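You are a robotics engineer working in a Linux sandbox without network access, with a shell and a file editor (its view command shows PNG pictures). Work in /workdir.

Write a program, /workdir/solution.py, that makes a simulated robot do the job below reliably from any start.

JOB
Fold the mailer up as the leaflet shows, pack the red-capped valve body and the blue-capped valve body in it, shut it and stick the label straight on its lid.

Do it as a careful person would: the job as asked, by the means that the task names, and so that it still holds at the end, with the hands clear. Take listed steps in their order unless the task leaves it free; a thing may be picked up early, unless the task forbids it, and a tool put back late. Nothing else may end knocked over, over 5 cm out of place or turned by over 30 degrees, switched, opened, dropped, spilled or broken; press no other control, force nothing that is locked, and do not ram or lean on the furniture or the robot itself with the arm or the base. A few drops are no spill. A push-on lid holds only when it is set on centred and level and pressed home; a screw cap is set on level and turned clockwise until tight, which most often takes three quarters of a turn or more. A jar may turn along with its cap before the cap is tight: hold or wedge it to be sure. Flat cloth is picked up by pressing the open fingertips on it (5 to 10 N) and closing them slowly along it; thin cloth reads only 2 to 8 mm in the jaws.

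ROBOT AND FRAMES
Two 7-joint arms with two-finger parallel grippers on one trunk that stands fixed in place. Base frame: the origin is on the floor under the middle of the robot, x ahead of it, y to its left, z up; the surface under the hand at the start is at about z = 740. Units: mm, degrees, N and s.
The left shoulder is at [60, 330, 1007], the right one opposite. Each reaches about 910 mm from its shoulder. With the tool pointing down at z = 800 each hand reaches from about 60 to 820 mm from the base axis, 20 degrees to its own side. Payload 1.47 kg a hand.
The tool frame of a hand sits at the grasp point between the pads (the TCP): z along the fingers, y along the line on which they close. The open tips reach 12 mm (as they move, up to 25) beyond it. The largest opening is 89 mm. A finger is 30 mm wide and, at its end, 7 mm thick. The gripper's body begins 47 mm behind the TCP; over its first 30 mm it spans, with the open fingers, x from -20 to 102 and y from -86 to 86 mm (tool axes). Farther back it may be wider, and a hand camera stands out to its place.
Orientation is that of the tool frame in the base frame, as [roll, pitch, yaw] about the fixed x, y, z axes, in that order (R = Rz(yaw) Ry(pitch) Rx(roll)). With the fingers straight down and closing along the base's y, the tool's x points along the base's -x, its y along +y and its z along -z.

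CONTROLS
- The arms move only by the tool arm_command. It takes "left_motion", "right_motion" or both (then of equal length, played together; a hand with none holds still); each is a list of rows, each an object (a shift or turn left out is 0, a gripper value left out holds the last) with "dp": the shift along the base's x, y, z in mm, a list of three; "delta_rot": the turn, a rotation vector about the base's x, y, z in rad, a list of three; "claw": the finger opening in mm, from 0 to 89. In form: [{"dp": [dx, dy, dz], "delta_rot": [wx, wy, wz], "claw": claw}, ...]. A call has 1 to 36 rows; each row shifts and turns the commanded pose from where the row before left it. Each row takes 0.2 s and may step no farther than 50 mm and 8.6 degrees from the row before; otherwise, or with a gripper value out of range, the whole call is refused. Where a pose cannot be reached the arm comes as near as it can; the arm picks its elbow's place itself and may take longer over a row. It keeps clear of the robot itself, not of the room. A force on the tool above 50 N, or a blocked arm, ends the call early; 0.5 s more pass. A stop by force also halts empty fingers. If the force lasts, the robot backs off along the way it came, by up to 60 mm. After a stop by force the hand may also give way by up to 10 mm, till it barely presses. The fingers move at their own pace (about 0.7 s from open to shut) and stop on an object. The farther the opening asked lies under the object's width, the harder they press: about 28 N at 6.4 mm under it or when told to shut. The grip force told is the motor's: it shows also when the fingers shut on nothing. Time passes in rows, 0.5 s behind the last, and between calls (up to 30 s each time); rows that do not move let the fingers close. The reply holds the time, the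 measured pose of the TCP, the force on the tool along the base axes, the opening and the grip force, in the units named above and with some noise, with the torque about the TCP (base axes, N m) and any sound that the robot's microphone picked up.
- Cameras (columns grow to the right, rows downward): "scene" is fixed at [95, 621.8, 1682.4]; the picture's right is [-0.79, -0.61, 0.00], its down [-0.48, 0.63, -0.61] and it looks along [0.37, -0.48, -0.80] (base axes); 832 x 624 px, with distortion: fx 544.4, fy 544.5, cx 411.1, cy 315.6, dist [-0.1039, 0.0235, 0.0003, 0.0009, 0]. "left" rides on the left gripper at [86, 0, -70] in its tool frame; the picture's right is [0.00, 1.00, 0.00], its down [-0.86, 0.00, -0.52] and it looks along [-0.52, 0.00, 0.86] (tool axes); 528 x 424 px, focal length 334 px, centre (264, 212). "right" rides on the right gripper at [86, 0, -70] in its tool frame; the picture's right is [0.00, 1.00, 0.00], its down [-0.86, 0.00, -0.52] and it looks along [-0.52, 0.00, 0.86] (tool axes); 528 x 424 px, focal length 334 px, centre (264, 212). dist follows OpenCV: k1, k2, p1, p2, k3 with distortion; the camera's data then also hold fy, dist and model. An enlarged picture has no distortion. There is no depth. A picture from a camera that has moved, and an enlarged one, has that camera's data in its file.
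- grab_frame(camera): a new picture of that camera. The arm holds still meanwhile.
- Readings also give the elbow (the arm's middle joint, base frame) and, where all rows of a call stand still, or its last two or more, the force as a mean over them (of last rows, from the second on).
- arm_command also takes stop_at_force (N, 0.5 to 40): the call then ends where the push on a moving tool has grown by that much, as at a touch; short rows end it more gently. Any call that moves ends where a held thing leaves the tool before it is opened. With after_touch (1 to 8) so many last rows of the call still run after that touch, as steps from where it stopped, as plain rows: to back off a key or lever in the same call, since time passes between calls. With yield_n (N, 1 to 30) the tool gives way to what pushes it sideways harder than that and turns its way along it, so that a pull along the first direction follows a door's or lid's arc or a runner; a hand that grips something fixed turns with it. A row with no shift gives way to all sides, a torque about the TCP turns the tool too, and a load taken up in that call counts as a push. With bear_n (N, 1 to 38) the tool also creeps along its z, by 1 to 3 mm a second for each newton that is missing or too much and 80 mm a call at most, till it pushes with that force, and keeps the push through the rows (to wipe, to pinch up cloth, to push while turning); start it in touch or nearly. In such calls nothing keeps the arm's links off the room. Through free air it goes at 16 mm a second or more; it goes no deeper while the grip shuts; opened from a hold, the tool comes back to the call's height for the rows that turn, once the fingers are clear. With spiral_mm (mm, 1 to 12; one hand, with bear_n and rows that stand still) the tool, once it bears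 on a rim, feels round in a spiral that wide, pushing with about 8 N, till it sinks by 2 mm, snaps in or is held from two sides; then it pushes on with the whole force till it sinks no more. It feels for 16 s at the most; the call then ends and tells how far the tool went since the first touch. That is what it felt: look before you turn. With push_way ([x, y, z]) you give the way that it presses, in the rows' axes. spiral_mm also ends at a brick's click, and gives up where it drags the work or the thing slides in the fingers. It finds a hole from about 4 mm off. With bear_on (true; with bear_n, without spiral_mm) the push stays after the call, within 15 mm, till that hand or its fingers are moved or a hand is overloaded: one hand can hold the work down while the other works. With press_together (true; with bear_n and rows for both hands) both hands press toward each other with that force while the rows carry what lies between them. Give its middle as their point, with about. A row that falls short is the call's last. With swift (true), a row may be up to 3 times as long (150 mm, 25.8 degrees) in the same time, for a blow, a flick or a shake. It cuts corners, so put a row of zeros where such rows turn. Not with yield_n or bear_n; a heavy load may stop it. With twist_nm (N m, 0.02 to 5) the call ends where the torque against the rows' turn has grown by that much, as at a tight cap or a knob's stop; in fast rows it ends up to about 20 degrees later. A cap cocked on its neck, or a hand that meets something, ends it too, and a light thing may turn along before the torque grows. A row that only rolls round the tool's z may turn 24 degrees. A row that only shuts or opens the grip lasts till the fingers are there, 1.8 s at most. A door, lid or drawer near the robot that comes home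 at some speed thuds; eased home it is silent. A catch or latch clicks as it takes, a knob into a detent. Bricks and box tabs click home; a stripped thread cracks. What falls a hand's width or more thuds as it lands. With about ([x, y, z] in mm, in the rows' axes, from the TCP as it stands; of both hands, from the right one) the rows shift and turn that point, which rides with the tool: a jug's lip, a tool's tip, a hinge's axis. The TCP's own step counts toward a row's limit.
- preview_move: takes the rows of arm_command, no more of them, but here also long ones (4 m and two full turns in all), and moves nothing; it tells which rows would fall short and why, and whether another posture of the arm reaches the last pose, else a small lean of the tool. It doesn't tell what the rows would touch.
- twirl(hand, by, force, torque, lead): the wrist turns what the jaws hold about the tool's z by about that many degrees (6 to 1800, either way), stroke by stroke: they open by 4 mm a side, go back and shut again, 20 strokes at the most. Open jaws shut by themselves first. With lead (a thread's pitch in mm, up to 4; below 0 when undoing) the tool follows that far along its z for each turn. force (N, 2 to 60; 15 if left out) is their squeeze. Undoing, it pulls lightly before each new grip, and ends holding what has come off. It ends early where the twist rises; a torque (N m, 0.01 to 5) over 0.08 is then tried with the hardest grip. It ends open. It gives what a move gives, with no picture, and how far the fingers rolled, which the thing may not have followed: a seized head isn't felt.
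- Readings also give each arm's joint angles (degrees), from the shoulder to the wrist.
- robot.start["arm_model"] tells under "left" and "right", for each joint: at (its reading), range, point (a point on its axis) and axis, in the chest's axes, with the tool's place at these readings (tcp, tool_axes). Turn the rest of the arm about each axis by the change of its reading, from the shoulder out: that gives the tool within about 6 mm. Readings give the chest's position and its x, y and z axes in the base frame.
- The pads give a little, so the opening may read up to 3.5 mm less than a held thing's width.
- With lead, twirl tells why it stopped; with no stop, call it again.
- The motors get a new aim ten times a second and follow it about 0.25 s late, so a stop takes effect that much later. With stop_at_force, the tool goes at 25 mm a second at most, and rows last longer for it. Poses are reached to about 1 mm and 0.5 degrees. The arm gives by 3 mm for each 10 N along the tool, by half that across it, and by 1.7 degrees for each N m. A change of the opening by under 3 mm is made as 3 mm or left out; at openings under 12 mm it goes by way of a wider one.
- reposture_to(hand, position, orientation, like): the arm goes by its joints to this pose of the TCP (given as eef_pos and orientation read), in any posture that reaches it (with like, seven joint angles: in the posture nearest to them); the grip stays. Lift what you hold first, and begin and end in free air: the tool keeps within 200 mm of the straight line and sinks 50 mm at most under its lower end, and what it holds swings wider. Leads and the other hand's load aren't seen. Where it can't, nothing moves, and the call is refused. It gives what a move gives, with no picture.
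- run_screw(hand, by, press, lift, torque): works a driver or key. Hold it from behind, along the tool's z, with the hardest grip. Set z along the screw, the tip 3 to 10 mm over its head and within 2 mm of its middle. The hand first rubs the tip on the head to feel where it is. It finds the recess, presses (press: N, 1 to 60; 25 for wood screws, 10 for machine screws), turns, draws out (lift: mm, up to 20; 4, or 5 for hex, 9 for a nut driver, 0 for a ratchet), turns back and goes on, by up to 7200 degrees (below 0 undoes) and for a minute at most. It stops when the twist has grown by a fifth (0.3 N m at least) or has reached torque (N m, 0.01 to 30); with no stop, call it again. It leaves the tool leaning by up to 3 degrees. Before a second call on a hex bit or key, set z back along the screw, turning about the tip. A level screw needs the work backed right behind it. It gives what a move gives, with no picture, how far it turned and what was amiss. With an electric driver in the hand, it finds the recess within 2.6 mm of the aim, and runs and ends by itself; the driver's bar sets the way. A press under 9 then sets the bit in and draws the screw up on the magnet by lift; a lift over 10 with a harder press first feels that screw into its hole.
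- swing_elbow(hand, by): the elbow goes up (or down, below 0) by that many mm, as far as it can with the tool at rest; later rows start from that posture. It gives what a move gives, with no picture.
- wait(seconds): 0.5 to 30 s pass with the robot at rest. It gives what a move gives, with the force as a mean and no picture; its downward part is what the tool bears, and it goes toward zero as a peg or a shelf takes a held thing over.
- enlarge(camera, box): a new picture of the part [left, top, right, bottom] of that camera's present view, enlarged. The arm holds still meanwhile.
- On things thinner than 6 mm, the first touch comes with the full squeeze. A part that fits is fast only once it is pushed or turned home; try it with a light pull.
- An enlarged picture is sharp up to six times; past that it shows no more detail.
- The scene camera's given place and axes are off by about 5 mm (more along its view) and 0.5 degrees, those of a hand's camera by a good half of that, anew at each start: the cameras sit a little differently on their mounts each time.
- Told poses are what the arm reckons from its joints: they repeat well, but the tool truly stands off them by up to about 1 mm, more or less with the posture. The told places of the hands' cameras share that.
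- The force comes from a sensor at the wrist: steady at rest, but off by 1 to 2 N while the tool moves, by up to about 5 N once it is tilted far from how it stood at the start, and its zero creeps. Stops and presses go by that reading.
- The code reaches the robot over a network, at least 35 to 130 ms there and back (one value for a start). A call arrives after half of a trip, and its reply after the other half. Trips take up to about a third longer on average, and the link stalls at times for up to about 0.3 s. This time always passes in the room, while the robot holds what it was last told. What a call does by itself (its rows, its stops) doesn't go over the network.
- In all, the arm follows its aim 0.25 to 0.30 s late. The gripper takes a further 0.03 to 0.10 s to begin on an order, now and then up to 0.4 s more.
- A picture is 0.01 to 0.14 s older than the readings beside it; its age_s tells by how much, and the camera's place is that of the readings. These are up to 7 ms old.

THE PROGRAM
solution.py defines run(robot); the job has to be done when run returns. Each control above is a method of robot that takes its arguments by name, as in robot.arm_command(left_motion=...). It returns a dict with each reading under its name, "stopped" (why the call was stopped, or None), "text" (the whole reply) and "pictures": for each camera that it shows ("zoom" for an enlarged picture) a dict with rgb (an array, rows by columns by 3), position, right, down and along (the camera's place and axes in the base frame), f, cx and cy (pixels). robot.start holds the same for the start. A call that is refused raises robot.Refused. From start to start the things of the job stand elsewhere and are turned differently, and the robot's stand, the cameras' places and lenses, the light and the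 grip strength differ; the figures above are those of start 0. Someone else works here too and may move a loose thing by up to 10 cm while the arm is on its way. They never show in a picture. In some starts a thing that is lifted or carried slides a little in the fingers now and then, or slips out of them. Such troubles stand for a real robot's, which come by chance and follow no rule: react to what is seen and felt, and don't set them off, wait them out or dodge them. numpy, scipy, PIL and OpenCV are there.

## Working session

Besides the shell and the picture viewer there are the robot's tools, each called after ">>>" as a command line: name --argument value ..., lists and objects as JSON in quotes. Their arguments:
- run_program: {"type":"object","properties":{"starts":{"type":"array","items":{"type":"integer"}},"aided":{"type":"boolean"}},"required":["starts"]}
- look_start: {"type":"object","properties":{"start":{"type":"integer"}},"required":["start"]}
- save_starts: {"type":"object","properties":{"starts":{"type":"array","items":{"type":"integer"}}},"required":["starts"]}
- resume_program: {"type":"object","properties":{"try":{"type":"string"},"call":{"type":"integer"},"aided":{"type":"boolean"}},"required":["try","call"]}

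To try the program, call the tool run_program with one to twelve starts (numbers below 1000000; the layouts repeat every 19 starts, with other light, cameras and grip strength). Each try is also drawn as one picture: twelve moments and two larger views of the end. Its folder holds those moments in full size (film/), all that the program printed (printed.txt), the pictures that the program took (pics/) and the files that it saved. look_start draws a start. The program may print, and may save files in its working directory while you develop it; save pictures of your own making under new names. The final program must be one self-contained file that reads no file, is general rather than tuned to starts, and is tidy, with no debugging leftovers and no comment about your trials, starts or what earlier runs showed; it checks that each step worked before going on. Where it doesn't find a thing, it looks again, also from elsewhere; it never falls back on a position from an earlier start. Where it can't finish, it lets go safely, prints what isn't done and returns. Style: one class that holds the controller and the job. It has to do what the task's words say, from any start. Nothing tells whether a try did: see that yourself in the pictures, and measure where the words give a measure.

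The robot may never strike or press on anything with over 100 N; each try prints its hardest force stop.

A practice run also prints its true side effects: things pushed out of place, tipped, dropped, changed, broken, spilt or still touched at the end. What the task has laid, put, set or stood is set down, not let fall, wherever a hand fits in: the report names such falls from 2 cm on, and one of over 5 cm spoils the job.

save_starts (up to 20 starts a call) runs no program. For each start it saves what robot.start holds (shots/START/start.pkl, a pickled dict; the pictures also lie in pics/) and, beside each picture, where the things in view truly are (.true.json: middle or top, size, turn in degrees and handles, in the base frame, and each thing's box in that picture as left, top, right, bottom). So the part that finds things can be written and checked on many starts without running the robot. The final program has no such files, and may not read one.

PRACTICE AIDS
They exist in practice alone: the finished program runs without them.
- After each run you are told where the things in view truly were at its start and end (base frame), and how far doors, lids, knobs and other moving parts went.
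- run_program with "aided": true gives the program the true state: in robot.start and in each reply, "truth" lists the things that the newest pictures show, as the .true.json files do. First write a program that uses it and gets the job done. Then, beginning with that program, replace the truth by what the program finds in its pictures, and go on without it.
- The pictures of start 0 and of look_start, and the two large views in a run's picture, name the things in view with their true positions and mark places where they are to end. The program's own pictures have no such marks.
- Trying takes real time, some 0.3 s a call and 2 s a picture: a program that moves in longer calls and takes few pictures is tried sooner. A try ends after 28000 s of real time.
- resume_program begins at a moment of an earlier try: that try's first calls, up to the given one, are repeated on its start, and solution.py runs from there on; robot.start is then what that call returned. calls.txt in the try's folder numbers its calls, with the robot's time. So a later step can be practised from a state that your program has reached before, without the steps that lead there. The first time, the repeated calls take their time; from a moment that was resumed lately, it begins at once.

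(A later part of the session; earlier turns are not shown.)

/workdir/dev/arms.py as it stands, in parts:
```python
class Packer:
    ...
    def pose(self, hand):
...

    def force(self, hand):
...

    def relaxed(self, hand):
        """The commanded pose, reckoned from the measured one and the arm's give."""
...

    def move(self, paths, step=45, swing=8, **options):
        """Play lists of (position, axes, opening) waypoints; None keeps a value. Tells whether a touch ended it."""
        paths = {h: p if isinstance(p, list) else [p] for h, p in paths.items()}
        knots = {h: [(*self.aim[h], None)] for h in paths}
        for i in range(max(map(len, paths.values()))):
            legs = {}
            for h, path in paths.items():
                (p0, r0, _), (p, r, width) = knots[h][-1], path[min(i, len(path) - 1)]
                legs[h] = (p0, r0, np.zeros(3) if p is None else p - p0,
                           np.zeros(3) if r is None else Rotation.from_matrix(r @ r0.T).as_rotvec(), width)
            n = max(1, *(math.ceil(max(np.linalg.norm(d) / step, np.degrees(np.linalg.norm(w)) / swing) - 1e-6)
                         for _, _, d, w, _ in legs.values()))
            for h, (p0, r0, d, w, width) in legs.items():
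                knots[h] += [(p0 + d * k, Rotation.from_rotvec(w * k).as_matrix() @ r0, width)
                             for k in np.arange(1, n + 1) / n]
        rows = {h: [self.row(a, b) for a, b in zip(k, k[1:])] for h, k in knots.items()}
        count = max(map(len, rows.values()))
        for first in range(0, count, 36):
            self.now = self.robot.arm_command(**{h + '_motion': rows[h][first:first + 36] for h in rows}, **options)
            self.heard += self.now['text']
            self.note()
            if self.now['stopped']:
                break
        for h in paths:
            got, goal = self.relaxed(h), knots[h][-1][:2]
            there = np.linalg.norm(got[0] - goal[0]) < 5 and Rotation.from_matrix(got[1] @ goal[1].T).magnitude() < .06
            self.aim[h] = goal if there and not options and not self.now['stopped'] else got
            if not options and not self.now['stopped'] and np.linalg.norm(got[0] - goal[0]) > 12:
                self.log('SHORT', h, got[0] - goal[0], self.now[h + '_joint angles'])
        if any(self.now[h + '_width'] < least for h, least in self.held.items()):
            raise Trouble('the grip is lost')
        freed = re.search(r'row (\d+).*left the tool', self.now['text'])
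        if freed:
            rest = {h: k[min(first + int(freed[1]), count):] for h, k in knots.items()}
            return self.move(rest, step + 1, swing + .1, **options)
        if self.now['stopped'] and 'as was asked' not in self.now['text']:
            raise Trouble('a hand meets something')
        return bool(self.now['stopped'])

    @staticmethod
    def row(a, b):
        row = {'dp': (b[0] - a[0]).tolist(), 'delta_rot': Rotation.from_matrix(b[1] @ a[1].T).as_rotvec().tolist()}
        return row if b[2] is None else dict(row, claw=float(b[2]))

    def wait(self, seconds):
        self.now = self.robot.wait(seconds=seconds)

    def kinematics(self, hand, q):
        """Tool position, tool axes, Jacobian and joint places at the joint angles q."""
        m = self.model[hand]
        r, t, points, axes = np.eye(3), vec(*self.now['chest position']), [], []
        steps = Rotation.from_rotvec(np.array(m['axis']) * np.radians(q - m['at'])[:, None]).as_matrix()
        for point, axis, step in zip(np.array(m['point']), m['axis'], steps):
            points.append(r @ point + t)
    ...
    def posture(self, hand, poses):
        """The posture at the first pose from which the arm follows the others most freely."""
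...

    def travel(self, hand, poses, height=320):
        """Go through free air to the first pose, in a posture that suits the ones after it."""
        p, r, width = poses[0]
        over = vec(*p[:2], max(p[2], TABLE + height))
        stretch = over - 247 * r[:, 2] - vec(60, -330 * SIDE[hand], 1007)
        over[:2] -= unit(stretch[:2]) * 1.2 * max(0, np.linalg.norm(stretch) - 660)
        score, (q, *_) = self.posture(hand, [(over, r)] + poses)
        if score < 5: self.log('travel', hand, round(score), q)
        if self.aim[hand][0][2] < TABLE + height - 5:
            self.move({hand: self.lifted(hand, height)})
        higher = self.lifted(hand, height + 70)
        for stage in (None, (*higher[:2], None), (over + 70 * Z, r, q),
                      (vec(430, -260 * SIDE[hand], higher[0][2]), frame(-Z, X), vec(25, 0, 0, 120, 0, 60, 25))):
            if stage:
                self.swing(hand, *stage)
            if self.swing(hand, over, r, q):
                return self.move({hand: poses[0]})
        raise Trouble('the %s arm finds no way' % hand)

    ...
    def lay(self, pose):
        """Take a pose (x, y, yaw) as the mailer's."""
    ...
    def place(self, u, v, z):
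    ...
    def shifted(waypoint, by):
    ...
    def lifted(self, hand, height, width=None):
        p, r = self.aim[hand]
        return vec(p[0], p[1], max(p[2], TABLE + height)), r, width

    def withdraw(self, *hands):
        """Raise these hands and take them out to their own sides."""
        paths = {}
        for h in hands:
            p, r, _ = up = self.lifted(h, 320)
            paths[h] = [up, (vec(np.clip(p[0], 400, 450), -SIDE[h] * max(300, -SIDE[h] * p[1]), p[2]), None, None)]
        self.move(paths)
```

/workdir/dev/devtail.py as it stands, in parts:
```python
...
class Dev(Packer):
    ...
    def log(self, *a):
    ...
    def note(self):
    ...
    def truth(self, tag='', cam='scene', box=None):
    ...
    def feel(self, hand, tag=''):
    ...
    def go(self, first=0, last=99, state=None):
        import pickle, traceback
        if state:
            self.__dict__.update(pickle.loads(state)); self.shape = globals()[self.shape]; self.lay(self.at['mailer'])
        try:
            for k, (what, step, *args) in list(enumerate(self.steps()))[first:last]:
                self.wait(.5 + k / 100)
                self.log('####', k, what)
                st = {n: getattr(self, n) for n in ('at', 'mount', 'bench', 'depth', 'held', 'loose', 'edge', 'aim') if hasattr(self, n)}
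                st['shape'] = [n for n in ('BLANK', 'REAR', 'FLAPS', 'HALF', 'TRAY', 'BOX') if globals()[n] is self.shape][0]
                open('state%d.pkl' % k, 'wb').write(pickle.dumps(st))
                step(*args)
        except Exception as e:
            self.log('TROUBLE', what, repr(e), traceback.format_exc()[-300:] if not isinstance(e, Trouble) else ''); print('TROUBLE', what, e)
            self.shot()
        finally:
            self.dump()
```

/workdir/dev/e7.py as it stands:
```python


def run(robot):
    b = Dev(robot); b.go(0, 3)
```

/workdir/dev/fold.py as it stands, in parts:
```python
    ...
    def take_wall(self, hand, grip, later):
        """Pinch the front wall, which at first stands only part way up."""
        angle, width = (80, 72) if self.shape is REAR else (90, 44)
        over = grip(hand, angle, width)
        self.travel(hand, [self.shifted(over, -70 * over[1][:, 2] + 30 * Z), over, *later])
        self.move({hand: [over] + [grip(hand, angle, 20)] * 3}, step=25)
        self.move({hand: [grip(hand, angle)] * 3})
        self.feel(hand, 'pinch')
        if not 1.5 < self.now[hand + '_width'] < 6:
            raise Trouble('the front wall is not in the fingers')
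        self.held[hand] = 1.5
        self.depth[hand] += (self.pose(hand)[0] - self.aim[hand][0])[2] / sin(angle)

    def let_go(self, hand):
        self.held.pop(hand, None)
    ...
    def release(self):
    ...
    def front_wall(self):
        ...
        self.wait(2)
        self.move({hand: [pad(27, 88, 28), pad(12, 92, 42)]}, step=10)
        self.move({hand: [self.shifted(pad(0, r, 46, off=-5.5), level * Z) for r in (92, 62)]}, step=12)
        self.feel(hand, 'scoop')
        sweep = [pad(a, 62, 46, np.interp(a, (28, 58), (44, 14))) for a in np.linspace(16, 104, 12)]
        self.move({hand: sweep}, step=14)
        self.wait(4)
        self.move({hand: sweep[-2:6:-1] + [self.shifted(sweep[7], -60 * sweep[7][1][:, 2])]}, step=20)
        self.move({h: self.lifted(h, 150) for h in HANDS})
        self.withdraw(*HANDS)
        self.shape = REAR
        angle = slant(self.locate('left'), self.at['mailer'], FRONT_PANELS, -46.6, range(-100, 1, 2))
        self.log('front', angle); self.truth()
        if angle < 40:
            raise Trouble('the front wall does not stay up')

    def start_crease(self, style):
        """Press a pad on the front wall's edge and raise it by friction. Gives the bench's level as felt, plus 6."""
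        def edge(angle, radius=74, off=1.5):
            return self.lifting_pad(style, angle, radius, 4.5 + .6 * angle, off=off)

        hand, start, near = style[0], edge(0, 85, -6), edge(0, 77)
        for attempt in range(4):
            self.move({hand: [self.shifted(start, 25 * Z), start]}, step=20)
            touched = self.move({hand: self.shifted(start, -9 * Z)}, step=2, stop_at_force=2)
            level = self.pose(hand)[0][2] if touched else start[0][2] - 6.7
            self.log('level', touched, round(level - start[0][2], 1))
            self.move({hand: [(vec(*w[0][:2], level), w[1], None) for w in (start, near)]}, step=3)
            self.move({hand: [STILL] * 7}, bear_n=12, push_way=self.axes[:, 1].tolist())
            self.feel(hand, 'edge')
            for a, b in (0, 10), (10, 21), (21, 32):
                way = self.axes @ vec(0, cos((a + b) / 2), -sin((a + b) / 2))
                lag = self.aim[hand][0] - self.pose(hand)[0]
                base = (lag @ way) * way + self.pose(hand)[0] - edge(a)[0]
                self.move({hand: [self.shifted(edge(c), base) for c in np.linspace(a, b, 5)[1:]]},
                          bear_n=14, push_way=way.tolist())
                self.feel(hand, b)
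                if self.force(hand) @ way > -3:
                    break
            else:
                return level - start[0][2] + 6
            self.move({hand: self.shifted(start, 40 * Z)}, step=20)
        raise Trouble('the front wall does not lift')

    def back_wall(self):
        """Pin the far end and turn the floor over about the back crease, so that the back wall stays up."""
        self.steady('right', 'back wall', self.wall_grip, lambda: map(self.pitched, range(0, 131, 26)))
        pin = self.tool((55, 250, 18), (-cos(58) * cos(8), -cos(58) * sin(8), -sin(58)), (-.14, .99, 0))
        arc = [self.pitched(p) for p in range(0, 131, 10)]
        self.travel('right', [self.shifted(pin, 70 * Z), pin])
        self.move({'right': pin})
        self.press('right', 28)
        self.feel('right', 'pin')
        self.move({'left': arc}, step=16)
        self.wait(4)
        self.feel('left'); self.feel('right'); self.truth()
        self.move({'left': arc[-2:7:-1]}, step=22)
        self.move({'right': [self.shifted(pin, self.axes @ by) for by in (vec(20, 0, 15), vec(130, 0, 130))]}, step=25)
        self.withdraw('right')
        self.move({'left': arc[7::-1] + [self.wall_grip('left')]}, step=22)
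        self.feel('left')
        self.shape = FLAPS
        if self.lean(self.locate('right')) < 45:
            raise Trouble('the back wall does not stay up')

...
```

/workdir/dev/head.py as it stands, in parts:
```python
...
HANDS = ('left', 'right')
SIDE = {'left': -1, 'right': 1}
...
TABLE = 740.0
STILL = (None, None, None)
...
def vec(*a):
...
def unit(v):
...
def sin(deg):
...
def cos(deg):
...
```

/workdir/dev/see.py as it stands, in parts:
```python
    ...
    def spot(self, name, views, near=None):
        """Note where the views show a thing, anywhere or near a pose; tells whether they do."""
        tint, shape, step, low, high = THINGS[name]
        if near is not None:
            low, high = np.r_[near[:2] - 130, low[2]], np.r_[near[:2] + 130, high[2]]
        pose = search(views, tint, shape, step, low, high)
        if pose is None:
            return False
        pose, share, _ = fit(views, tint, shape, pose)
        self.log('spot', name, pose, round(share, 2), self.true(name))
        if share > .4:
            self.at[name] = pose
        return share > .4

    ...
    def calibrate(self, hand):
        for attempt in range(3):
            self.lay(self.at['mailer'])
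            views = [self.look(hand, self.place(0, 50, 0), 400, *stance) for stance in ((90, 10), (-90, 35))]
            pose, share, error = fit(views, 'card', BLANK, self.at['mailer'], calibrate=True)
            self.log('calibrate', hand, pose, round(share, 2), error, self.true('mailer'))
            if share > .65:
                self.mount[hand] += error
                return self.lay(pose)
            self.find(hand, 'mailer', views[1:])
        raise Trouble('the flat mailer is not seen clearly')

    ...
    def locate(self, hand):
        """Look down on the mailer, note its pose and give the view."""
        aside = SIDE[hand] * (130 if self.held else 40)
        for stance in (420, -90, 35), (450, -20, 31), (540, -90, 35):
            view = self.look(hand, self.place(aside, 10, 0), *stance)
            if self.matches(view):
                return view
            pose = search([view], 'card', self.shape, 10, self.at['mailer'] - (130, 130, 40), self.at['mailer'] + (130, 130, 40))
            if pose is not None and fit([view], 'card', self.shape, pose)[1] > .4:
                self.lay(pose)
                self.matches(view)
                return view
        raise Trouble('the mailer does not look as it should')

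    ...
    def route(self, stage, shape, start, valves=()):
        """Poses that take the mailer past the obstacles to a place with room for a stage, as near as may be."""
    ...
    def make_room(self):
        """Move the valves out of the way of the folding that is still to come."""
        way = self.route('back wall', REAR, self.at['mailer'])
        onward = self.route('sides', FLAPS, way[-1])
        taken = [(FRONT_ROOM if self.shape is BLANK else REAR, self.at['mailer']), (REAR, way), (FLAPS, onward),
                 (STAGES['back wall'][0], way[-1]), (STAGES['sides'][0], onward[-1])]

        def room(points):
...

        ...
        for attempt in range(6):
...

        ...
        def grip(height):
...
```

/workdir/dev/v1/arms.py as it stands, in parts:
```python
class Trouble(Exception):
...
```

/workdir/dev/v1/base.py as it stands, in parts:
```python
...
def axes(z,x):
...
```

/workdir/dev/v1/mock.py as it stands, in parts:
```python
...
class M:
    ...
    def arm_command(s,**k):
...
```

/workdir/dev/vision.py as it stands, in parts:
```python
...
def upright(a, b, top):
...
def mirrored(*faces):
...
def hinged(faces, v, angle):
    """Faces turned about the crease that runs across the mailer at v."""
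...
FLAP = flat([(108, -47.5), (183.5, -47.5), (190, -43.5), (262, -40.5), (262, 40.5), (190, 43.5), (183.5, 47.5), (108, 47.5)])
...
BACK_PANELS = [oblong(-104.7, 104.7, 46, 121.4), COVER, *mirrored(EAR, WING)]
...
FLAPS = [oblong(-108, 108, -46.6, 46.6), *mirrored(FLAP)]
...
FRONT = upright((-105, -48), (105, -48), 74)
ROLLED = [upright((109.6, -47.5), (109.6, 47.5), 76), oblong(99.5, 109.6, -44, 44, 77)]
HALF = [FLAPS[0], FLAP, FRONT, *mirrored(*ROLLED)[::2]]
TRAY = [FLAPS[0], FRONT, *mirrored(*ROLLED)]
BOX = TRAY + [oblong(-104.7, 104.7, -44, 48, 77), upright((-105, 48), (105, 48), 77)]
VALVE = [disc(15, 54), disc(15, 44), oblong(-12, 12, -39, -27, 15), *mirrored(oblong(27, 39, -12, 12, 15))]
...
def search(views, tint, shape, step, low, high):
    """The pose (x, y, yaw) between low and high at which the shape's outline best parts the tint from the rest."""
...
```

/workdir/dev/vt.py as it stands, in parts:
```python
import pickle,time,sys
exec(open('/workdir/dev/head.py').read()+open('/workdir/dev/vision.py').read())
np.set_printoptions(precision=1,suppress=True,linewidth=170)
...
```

```bash
cd /workdir/dev; cat > ed.py <<'E'
def sub(f,a,b,n=1):
    f='/workdir/dev/'+f; s=open(f).read(); assert s.count(a)>=1,(f,a); open(f,'w').write(s.replace(a,b) if n==0 else s.replace(a,b,n))
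def between(f,a,b,new):
    f='/workdir/dev/'+f; s=open(f).read(); i=s.index(a); j=s.index(b,i) if b else len(s); open(f,'w').write(s[:i]+new+s[j:])
E
python3 - <<'E'
from ed import *
between('arms.py',"    def move(","        knots = {h:",'''    def move(self, paths, step=45, swing=8, roughly=False, **options):
        """Play lists of (position, axes, opening) waypoints; None keeps a value. Tells whether a touch ended it."""
        paths = {h: p if isinstance(p, list) else [p] for h, p in paths.items()}
        for h in paths:
            p, r = self.relaxed(h)
            if np.linalg.norm(p - self.aim[h][0]) > 4 or Rotation.from_matrix(r @ self.aim[h][1].T).magnitude() > .06:
                self.aim[h] = p, r
''')
between('arms.py',"        count = max(map(len, rows","    @staticmethod\n    def row",'''        count = max(map(len, rows.values()))
        for first in range(0, count, 36):
            self.now = self.robot.arm_command(**{h + '_motion': rows[h][first:first + 36] for h in rows}, **options)
            text = self.now['text']
            self.heard += text
            self.note()
            cut = re.search(r'row (\\d+).*(left the tool|short by)', text)
            if cut or self.now['stopped']:
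                self.aim = {h: self.relaxed(h) for h in HANDS}
                break
        else:
            self.aim.update({h: self.relaxed(h) if options else knots[h][-1][:2] for h in paths})
        if any(self.now[h + '_width'] < least for h, least in self.held.items()):
            raise Trouble('the grip is lost')
        if cut and (first + int(cut[1]) < count or cut[2] == 'left the tool'):
            rest = {h: k[min(first + int(cut[1]) + 1, count):] for h, k in knots.items()}
            return self.move(rest, min(step + 1, 49), min(swing + .1, 8.5), roughly, **options)
        if cut and not roughly:
            raise Trouble('an arm does not reach')
        if self.now['stopped'] and 'as was asked' not in text:
            raise Trouble('a hand meets something')
        return bool(self.now['stopped'])

    def reaches(self, hand, waypoints):
        """Whether the arm can follow these waypoints from its present posture."""
        knots = [self.aim[hand], *waypoints]
        text = self.robot.preview_move(**{hand + '_motion': [self.row(a, (*b[:2], None)) for a, b in zip(knots, knots[1:])]})['text']
        self.log('preview', text.split('\\n')[0][:150])
        return 'short by' not in text

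''')
between('arms.py',"        over = vec(*p[:2], max(p[2]","        score, (q, *_)","        over = self.in_reach(hand, vec(*p[:2], max(p[2], TABLE + height)), r)\n")
sub('arms.py',"            self.move({hand: self.lifted(hand, height)})","            self.move({hand: [self.lifted(hand, 190), self.lifted(hand, height)]}, roughly=True)")
sub('arms.py',"return self.move({hand: poses[0]})","return self.move({hand: poses[0]}, roughly=True)")
sub('arms.py',"    def travel(",'''    @staticmethod
    def in_reach(hand, p, r):
        """A position, drawn in toward the shoulder if the arm would be stretched there."""
        stretch = p - 247 * r[:, 2] - vec(60, -330 * SIDE[hand], 1007)
        return p - unit(stretch * (1, 1, 0)) * 1.2 * max(0, np.linalg.norm(stretch) - 660)

    def travel(''')
sub('arms.py',"        return vec(p[0], p[1], max(p[2], TABLE + height)), r, width","        p = vec(*p[:2], max(p[2], TABLE + height))\n        return self.in_reach(hand, p, r) if height > 200 else p, r, width")
between('arms.py',"            p, r, _ = up =",None,'''            p, r, _ = up = self.lifted(h, 320)
            aside = vec(np.clip(p[0], 400, 450), -SIDE[h] * max(300, -SIDE[h] * p[1]), p[2])
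            paths[h] = [self.lifted(h, 190), up, (aside, r, None)]
        self.move(paths, roughly=True)
''')
between('vision.py',"HALF = [","BOX = ",'''BACK = hinged(BACK_PANELS, 46.6, 60)[0]
STANDING = FLAPS + [upright((-146, -48), (146, -48), 74), BACK]
HALF = [FLAPS[0], FLAP, FRONT, BACK, *mirrored(*ROLLED)[::2]]
TRAY = [FLAPS[0], FRONT, BACK, *mirrored(*ROLLED)]
''')
sub('vision.py',"BOX = TRAY + [oblong","BOX = [FLAPS[0], FRONT, *mirrored(*ROLLED), oblong")
sub('fold.py',"self.shape = FLAPS","self.shape = STANDING")
sub('devtail.py',"'FLAPS'","'STANDING'")
sub('see.py',"self.route('sides', FLAPS, way[-1])","self.route('sides', STANDING, way[-1])")
sub('see.py',"""        aside = SIDE[hand] * (130 if self.held else 40)
""","")
sub('see.py',"self.place(aside, 10, 0)","self.place(70 * SIDE[hand], 10, 0)")
sub('see.py',"share > .4:\n            self.lay(pose)\n        return share > .4","share > .3:\n            self.lay(pose)\n        return share > .3")
sub('see.py',"pose)[1] > .4","pose)[1] > .3")
sub('fold.py',"""        self.depth[hand] += (self.pose(hand)[0] - self.aim[hand][0])[2] / sin(angle)
""","""        self.depth[hand] += (self.pose(hand)[0] - self.aim[hand][0])[2] / sin(angle)
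        self.move({hand: grip(hand)}, swing=4)
""")
sub('fold.py',"level = self.pose(hand)[0][2] if touched else start[0][2] - 6.7","level = self.pose(hand)[0][2] if touched else start[0][2] - 5.6")
sub('fold.py',"""            self.move({hand: [STILL] * 7}, bear_n=12, push_way=self.axes[:, 1].tolist())
            self.feel(hand, 'edge')
            for a, b in (0, 10), (10, 21), (21, 32):
                way = self.axes @ vec(0, cos((a + b) / 2), -sin((a + b) / 2))
""","""            self.move({hand: [STILL] * 7}, bear_n=12, push_way=(self.axes @ vec(0, cos(10), -sin(10))).tolist())
            self.feel(hand, 'edge')
            for a, b in (0, 10), (10, 21), (21, 32):
                way = self.axes @ vec(0, cos((a + b) / 2), -sin((a + b) / 2))
                if (self.pose(hand)[0] - edge(a)[0]) @ way > 8:
                    break
""")
sub('fold.py',"""                self.feel(hand, b)
                if self.force(hand) @ way > -3:
                    break
            else:
                return level - start[0][2] + 6
            self.move({hand: self.shifted(start, 40 * Z)}, step=20)
""","""                self.feel(hand, b); self.log((self.pose(hand)[0] - edge(b)[0]) @ way)
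                if b == 32 and self.force(hand) @ way < -6:
                    return level - start[0][2] + 6
            self.move({hand: self.shifted(start, 40 * Z)}, step=20)
""")
sub('fold.py',"""        self.travel('right', [self.shifted(pin, 70 * Z), pin])
""","""        if not self.reaches('left', arc):
            raise Trouble('the left arm needs another posture')
        self.travel('right', [self.shifted(pin, 70 * Z), pin])
""")
sub('fold.py',"vec(130, 0, 130))]}, step=25)","vec(130, 0, 130))]}, step=25, roughly=True)")
sub('fold.py',"        self.move({h: self.lifted(h, 150) for h in HANDS})\n","")
sub('devtail.py',"""                step(*args)
""","""                for attempt in range(3):
                    try:
                        step(*args); break
                    except Trouble as e:
                        if attempt == 2 or not re.search(self.retry, str(e)): raise
                        self.log('RETRY', what, e); self.truth(); self.release()
""")
sub('devtail.py',"    def go(","    retry = 'posture|valve|moved|lost'\n\n    def go(")
E
cd ..; sed -i 's/b.go(0, 3)/b.go(0, 99)/' dev/e7.py; dev/b e7.py
```

```text
(no output)
```

>>> run_program --starts '[0,1,12]' --aided true

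```text
start 0: the program ran to its end; ended at 1148 s after 1223 calls; force stops 1, the hardest at 50 N; side effects: none; picture: runs/065_start0/film.png
truly, at the start (base frame, mm): mailer middle [433.0, -18.0, 741.0], turned -91.0 degrees; red-capped valve body middle [501.0, 235.0, 767.0], turned 120.0 degrees; mailer inside top [437.0, -18.0, 743.0], turned -91.0 degrees; blue-capped valve body middle [385.0, 436.0, 767.0], turned 178.0 degrees; label middle [450.0, -371.0, 815.0], turned -93.0 degrees; mailer left inner wall middle [438.0, 209.0, 741.0], turned to -0.0 degrees (shut 90.0, open 0.0); mailer left wall top middle [437.0, 169.0, 741.0], turned to -0.0 degrees (shut 90.0, open 0.0); mailer right outer wall middle [429.0, -164.0, 741.0], turned to -0.0 degrees (shut 90.0, open 0.0); mailer left outer wall middle [436.0, 128.0, 741.0], turned to -0.0 degrees (shut 90.0, open 0.0); mailer right back ear middle [512.0, -145.0, 741.0], turned to 0.0 degrees (shut 90.0, open 0.0); mailer right wall top middle [428.0, -204.0, 741.0], turned to 0.0 degrees (shut 90.0, open 0.0); mailer left front ear middle [353.0, 110.0, 741.0], turned to -0.0 degrees (shut 90.0, open 0.0); mailer right front ear middle [347.0, -141.0, 741.0], turned to -0.0 degrees (shut 90.0, open 0.0); mailer right inner wall middle [427.0, -244.0, 741.0], turned to 0.0 degrees (shut 90.0, open 0.0); mailer left back ear middle [518.0, 106.0, 741.0], turned to 0.0 degrees (shut 90.0, open 0.0); mailer back wall middle [517.0, -20.0, 741.0], turned to -0.0 degrees (shut 90.0, open 0.0)
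truly, at the end (base frame, mm): mailer middle [429.0, 40.0, 741.0], turned -96.0 degrees; red-capped valve body middle [435.0, -3.0, 770.0], turned 75.0 degrees; mailer inside top [433.0, 40.0, 743.0], turned -96.0 degrees; blue-capped valve body middle [385.0, 436.0, 767.0], turned 178.0 degrees; mailer right wall top middle [419.0, -64.0, 817.0], turned to 80.2 degrees (shut 90.0, open 0.0); mailer right inner wall middle [419.0, -61.0, 781.0], turned to 99.1 degrees (shut 90.0, open 0.0); mailer right outer wall middle [418.0, -68.0, 779.0], turned to 89.7 degrees (shut 90.0, open 0.0); mailer right lid wing middle [518.0, -94.0, 846.0], turned to 0.2 degrees (shut 90.0, open 0.0); mailer right back ear middle [464.0, -69.0, 783.0], turned to 89.3 degrees (shut 90.0, open 0.0); mailer lid middle [532.0, 30.0, 847.0], turned to -0.1 degrees (shut 90.0, open 0.0); mailer front wall middle [383.0, 45.0, 779.0], turned to 90.0 degrees (shut 90.0, open 0.0); mailer back wall middle [493.0, 34.0, 775.0], turned to 61.9 degrees (shut 90.0, open 0.0); mailer tuck flap middle [569.0, 26.0, 917.0], turned to 0.1 degrees (shut 90.0, open 0.0); mailer left wall top middle [440.0, 145.0, 817.0], turned to 80.4 degrees (shut 90.0, open 0.0); mailer left inner wall middle [440.0, 141.0, 781.0], turned to 99.0 degrees (shut 90.0, open 0.0); mailer left front ear middle [414.0, 147.0, 777.0], turned to 89.4 degrees (shut 90.0, open 0.0)
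truly, parts that move: mailer left inner wall turns from 90 (shut) to 0 (open) degrees: -0 at the start, -0 to 108.9 on the way, 99 at the end; mailer left wall top turns from 90 (shut) to 0 (open) degrees: -0 at the start, -0 to 100.3 on the way, 80.4 at the end; mailer right outer wall turns from 90 (shut) to 0 (open) degrees: -0 at the start, -0.2 to 90.5 on the way, 89.7 at the end; mailer left outer wall turns from 90 (shut) to 0 (open) degrees: -0 at the start, -0.1 to 90.4 on the way, 89.7 at the end; mailer right back ear turns from 90 (shut) to 0 (open) degrees: 0 at the start, 0 to 131.7 on the way, 89.3 at the end; mailer right wall top turns from 90 (shut) to 0 (open) degrees: 0 at the start, 0 to 100.6 on the way, 80.2 at the end; mailer left front ear turns from 90 (shut) to 0 (open) degrees: -0 at the start, -0 to 148.4 on the way, 89.4 at the end; mailer right front ear turns from 90 (shut) to 0 (open) degrees: -0 at the start, -0 to 150.1 on the way, 89.4 at the end
Carrying the red valve: maximum recursion depth exceeded.
TROUBLE packing the red valve an arm does not reach

start 1: the program ran to its end; ended at 177 s after 106 calls; force stops 0; side effects: fo box front is still touched; picture: runs/065_start1/film.png
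truly, at the start (base frame, mm): mailer middle [512.0, -7.0, 741.0], turned -84.0 degrees; red-capped valve body middle [693.0, 255.0, 767.0], turned 63.0 degrees; mailer inside top [516.0, -7.0, 743.0], turned -84.0 degrees; blue-capped valve body middle [667.0, 352.0, 767.0], turned 175.0 degrees; label middle [636.0, -392.0, 815.0], turned -66.0 degrees; mailer left inner wall middle [489.0, 218.0, 741.0], turned to 0.0 degrees (shut 90.0, open 0.0); mailer left wall top middle [493.0, 179.0, 741.0], turned to 0.0 degrees (shut 90.0, open 0.0); mailer left outer wall middle [497.0, 138.0, 741.0], turned to -0.0 degrees (shut 90.0, open 0.0); mailer left front ear middle [417.0, 109.0, 741.0], turned to -0.0 degrees (shut 90.0, open 0.0); mailer left back ear middle [581.0, 126.0, 741.0], turned to 0.0 degrees (shut 90.0, open 0.0); mailer right front ear middle [442.0, -140.0, 741.0], turned to -0.0 degrees (shut 90.0, open 0.0); mailer right wall top middle [530.0, -193.0, 741.0], turned to 0.0 degrees (shut 90.0, open 0.0); mailer right outer wall middle [526.0, -152.0, 741.0], turned to -0.0 degrees (shut 90.0, open 0.0); mailer right inner wall middle [534.0, -233.0, 741.0], turned to 0.0 degrees (shut 90.0, open 0.0); mailer left lid wing middle [663.0, 132.0, 741.0], turned to 0.0 degrees (shut 90.0, open 0.0); mailer front wall middle [428.0, -15.0, 741.0], turned to -0.0 degrees (shut 90.0, open 0.0)
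truly, at the end (base frame, mm): mailer middle [453.0, -12.0, 742.0], turned -85.0 degrees; red-capped valve body middle [730.0, 255.0, 767.0], turned 63.0 degrees; mailer inside top [456.0, -11.0, 743.0], turned -85.0 degrees; blue-capped valve body middle [667.0, 352.0, 767.0], turned 175.0 degrees; label middle [636.0, -392.0, 815.0], turned -66.0 degrees; mailer left front ear middle [395.0, 109.0, 777.0], turned to 0.1 degrees (shut 90.0, open 0.0); mailer front wall middle [405.0, -16.0, 779.0], turned to 88.9 degrees (shut 90.0, open 0.0); mailer left outer wall middle [440.0, 134.0, 742.0], turned to 0.4 degrees (shut 90.0, open 0.0); mailer left back ear middle [506.0, 119.0, 773.0], turned to 0.1 degrees (shut 90.0, open 0.0); mailer back wall middle [518.0, -6.0, 774.0], turned to 60.1 degrees (shut 90.0, open 0.0); mailer left wall top middle [437.0, 175.0, 742.0], turned to -0.0 degrees (shut 90.0, open 0.0); mailer left lid wing middle [547.0, 121.0, 844.0], turned to 0.1 degrees (shut 90.0, open 0.0); mailer lid middle [558.0, -3.0, 846.0], turned to 0.2 degrees (shut 90.0, open 0.0); mailer left inner wall middle [434.0, 214.0, 742.0], turned to -0.0 degrees (shut 90.0, open 0.0); mailer right front ear middle [416.0, -140.0, 777.0], turned to 0.1 degrees (shut 90.0, open 0.0); mailer tuck flap middle [597.0, 0.0, 914.0], turned to -0.0 degrees (shut 90.0, open 0.0)
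truly, parts that move: mailer left inner wall turns from 90 (shut) to 0 (open) degrees: 0 at the start, 0 to 0 on the way, -0 at the end; mailer left wall top turns from 90 (shut) to 0 (open) degrees: 0 at the start, 0 to 0 on the way, -0 at the end; mailer left outer wall turns from 90 (shut) to 0 (open) degrees: -0 at the start, -0.1 to 0.4 on the way, 0.4 at the end; mailer left front ear turns from 90 (shut) to 0 (open) degrees: -0 at the start, -0 to 0.1 on the way, 0.1 at the end; mailer left back ear turns from 90 (shut) to 0 (open) degrees: 0 at the start, 0 to 0.1 on the way, 0.1 at the end; mailer right front ear turns from 90 (shut) to 0 (open) degrees: -0 at the start, -0 to 0.1 on the way, 0.1 at the end; mailer right wall top turns from 90 (shut) to 0 (open) degrees: 0 at the start, 0 to 0 on the way, -0 at the end; mailer right outer wall turns from 90 (shut) to 0 (open) degrees: -0 at the start, -0 to 0.1 on the way, 0.1 at the end
TROUBLE raising the back wall the back wall does not stay up

start 12: the program ran to its end; ended at 1240 s after 1237 calls; force stops 0; side effects: none; picture: runs/065_start12/film.png
truly, at the start (base frame, mm): mailer middle [552.0, 5.0, 741.0], turned -50.0 degrees; red-capped valve body middle [660.0, 279.0, 767.0], turned 125.0 degrees; mailer inside top [555.0, 8.0, 743.0], turned -50.0 degrees; blue-capped valve body middle [417.0, 263.0, 767.0], turned 13.0 degrees; label middle [435.0, -315.0, 815.0], turned -74.0 degrees; mailer left inner wall middle [406.0, 178.0, 741.0], turned to 0.0 degrees (shut 90.0, open 0.0); mailer left wall top middle [431.0, 148.0, 741.0], turned to 0.0 degrees (shut 90.0, open 0.0); mailer left outer wall middle [458.0, 117.0, 741.0], turned to -0.0 degrees (shut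 90.0, open 0.0); mailer left back ear middle [534.0, 154.0, 741.0], turned to 0.0 degrees (shut 90.0, open 0.0); mailer left front ear middle [408.0, 48.0, 741.0], turned to -0.0 degrees (shut 90.0, open 0.0); mailer left lid wing middle [598.0, 206.0, 741.0], turned to 0.0 degrees (shut 90.0, open 0.0); mailer back wall middle [616.0, 59.0, 741.0], turned to -0.0 degrees (shut 90.0, open 0.0); label feeder middle [481.0, -302.0, 777.0], turned -74.0 degrees; mailer front wall middle [488.0, -49.0, 741.0], turned to -0.0 degrees (shut 90.0, open 0.0); mailer lid middle [679.0, 113.0, 741.0], turned to -0.0 degrees (shut 90.0, open 0.0); mailer right front ear middle [570.0, -144.0, 741.0], turned to -0.0 degrees (shut 90.0, open 0.0)
truly, at the end (base frame, mm): mailer middle [432.0, 110.0, 741.0], turned -86.0 degrees; red-capped valve body middle [438.0, 70.0, 770.0], turned 94.0 degrees; mailer inside top [436.0, 111.0, 743.0], turned -86.0 degrees; blue-capped valve body middle [603.0, 369.0, 767.0], turned 13.0 degrees; label middle [435.0, -315.0, 815.0], turned -74.0 degrees; mailer right wall top middle [438.0, 5.0, 817.0], turned to 80.2 degrees (shut 90.0, open 0.0); mailer right inner wall middle [438.0, 9.0, 781.0], turned to 99.1 degrees (shut 90.0, open 0.0); mailer right outer wall middle [438.0, 2.0, 779.0], turned to 89.7 degrees (shut 90.0, open 0.0); mailer right lid wing middle [540.0, -7.0, 846.0], turned to 0.1 degrees (shut 90.0, open 0.0); mailer right back ear middle [483.0, 8.0, 783.0], turned to 89.3 degrees (shut 90.0, open 0.0); mailer lid middle [533.0, 117.0, 848.0], turned to 1.0 degrees (shut 90.0, open 0.0); mailer front wall middle [385.0, 107.0, 779.0], turned to 90.0 degrees (shut 90.0, open 0.0); mailer tuck flap middle [569.0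, 119.0, 918.0], turned to -0.0 degrees (shut 90.0, open 0.0); mailer back wall middle [495.0, 114.0, 775.0], turned to 62.2 degrees (shut 90.0, open 0.0); mailer left inner wall middle [425.0, 212.0, 781.0], turned to 98.6 degrees (shut 90.0, open 0.0); mailer left lid wing middle [524.0, 241.0, 846.0], turned to 0.1 degrees (shut 90.0, open 0.0)
truly, parts that move: mailer left inner wall turns from 90 (shut) to 0 (open) degrees: 0 at the start, 0 to 104.2 on the way, 98.6 at the end; mailer left wall top turns from 90 (shut) to 0 (open) degrees: 0 at the start, 0 to 100.8 on the way, 80.7 at the end; mailer left outer wall turns from 90 (shut) to 0 (open) degrees: -0 at the start, -0.5 to 90.4 on the way, 89.7 at the end; mailer left back ear turns from 90 (shut) to 0 (open) degrees: 0 at the start, 0 to 134.2 on the way, 89.3 at the end; mailer left front ear turns from 90 (shut) to 0 (open) degrees: -0 at the start, -0 to 148.9 on the way, 89.4 at the end; mailer left lid wing turns from 90 (shut) to 0 (open) degrees: 0 at the start, 0 to 0.1 on the way, 0.1 at the end; mailer back wall turns from 90 (shut) to 0 (open) degrees: -0 at the start, -0 to 126 on the way, 62.2 at the end; mailer front wall turns from 90 (shut) to 0 (open) degrees: -0 at the start, -0 to 102.2 on the way, 90 at the end
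Carrying the red valve: maximum recursion depth exceeded.
TROUBLE packing the red valve an arm does not reach
```

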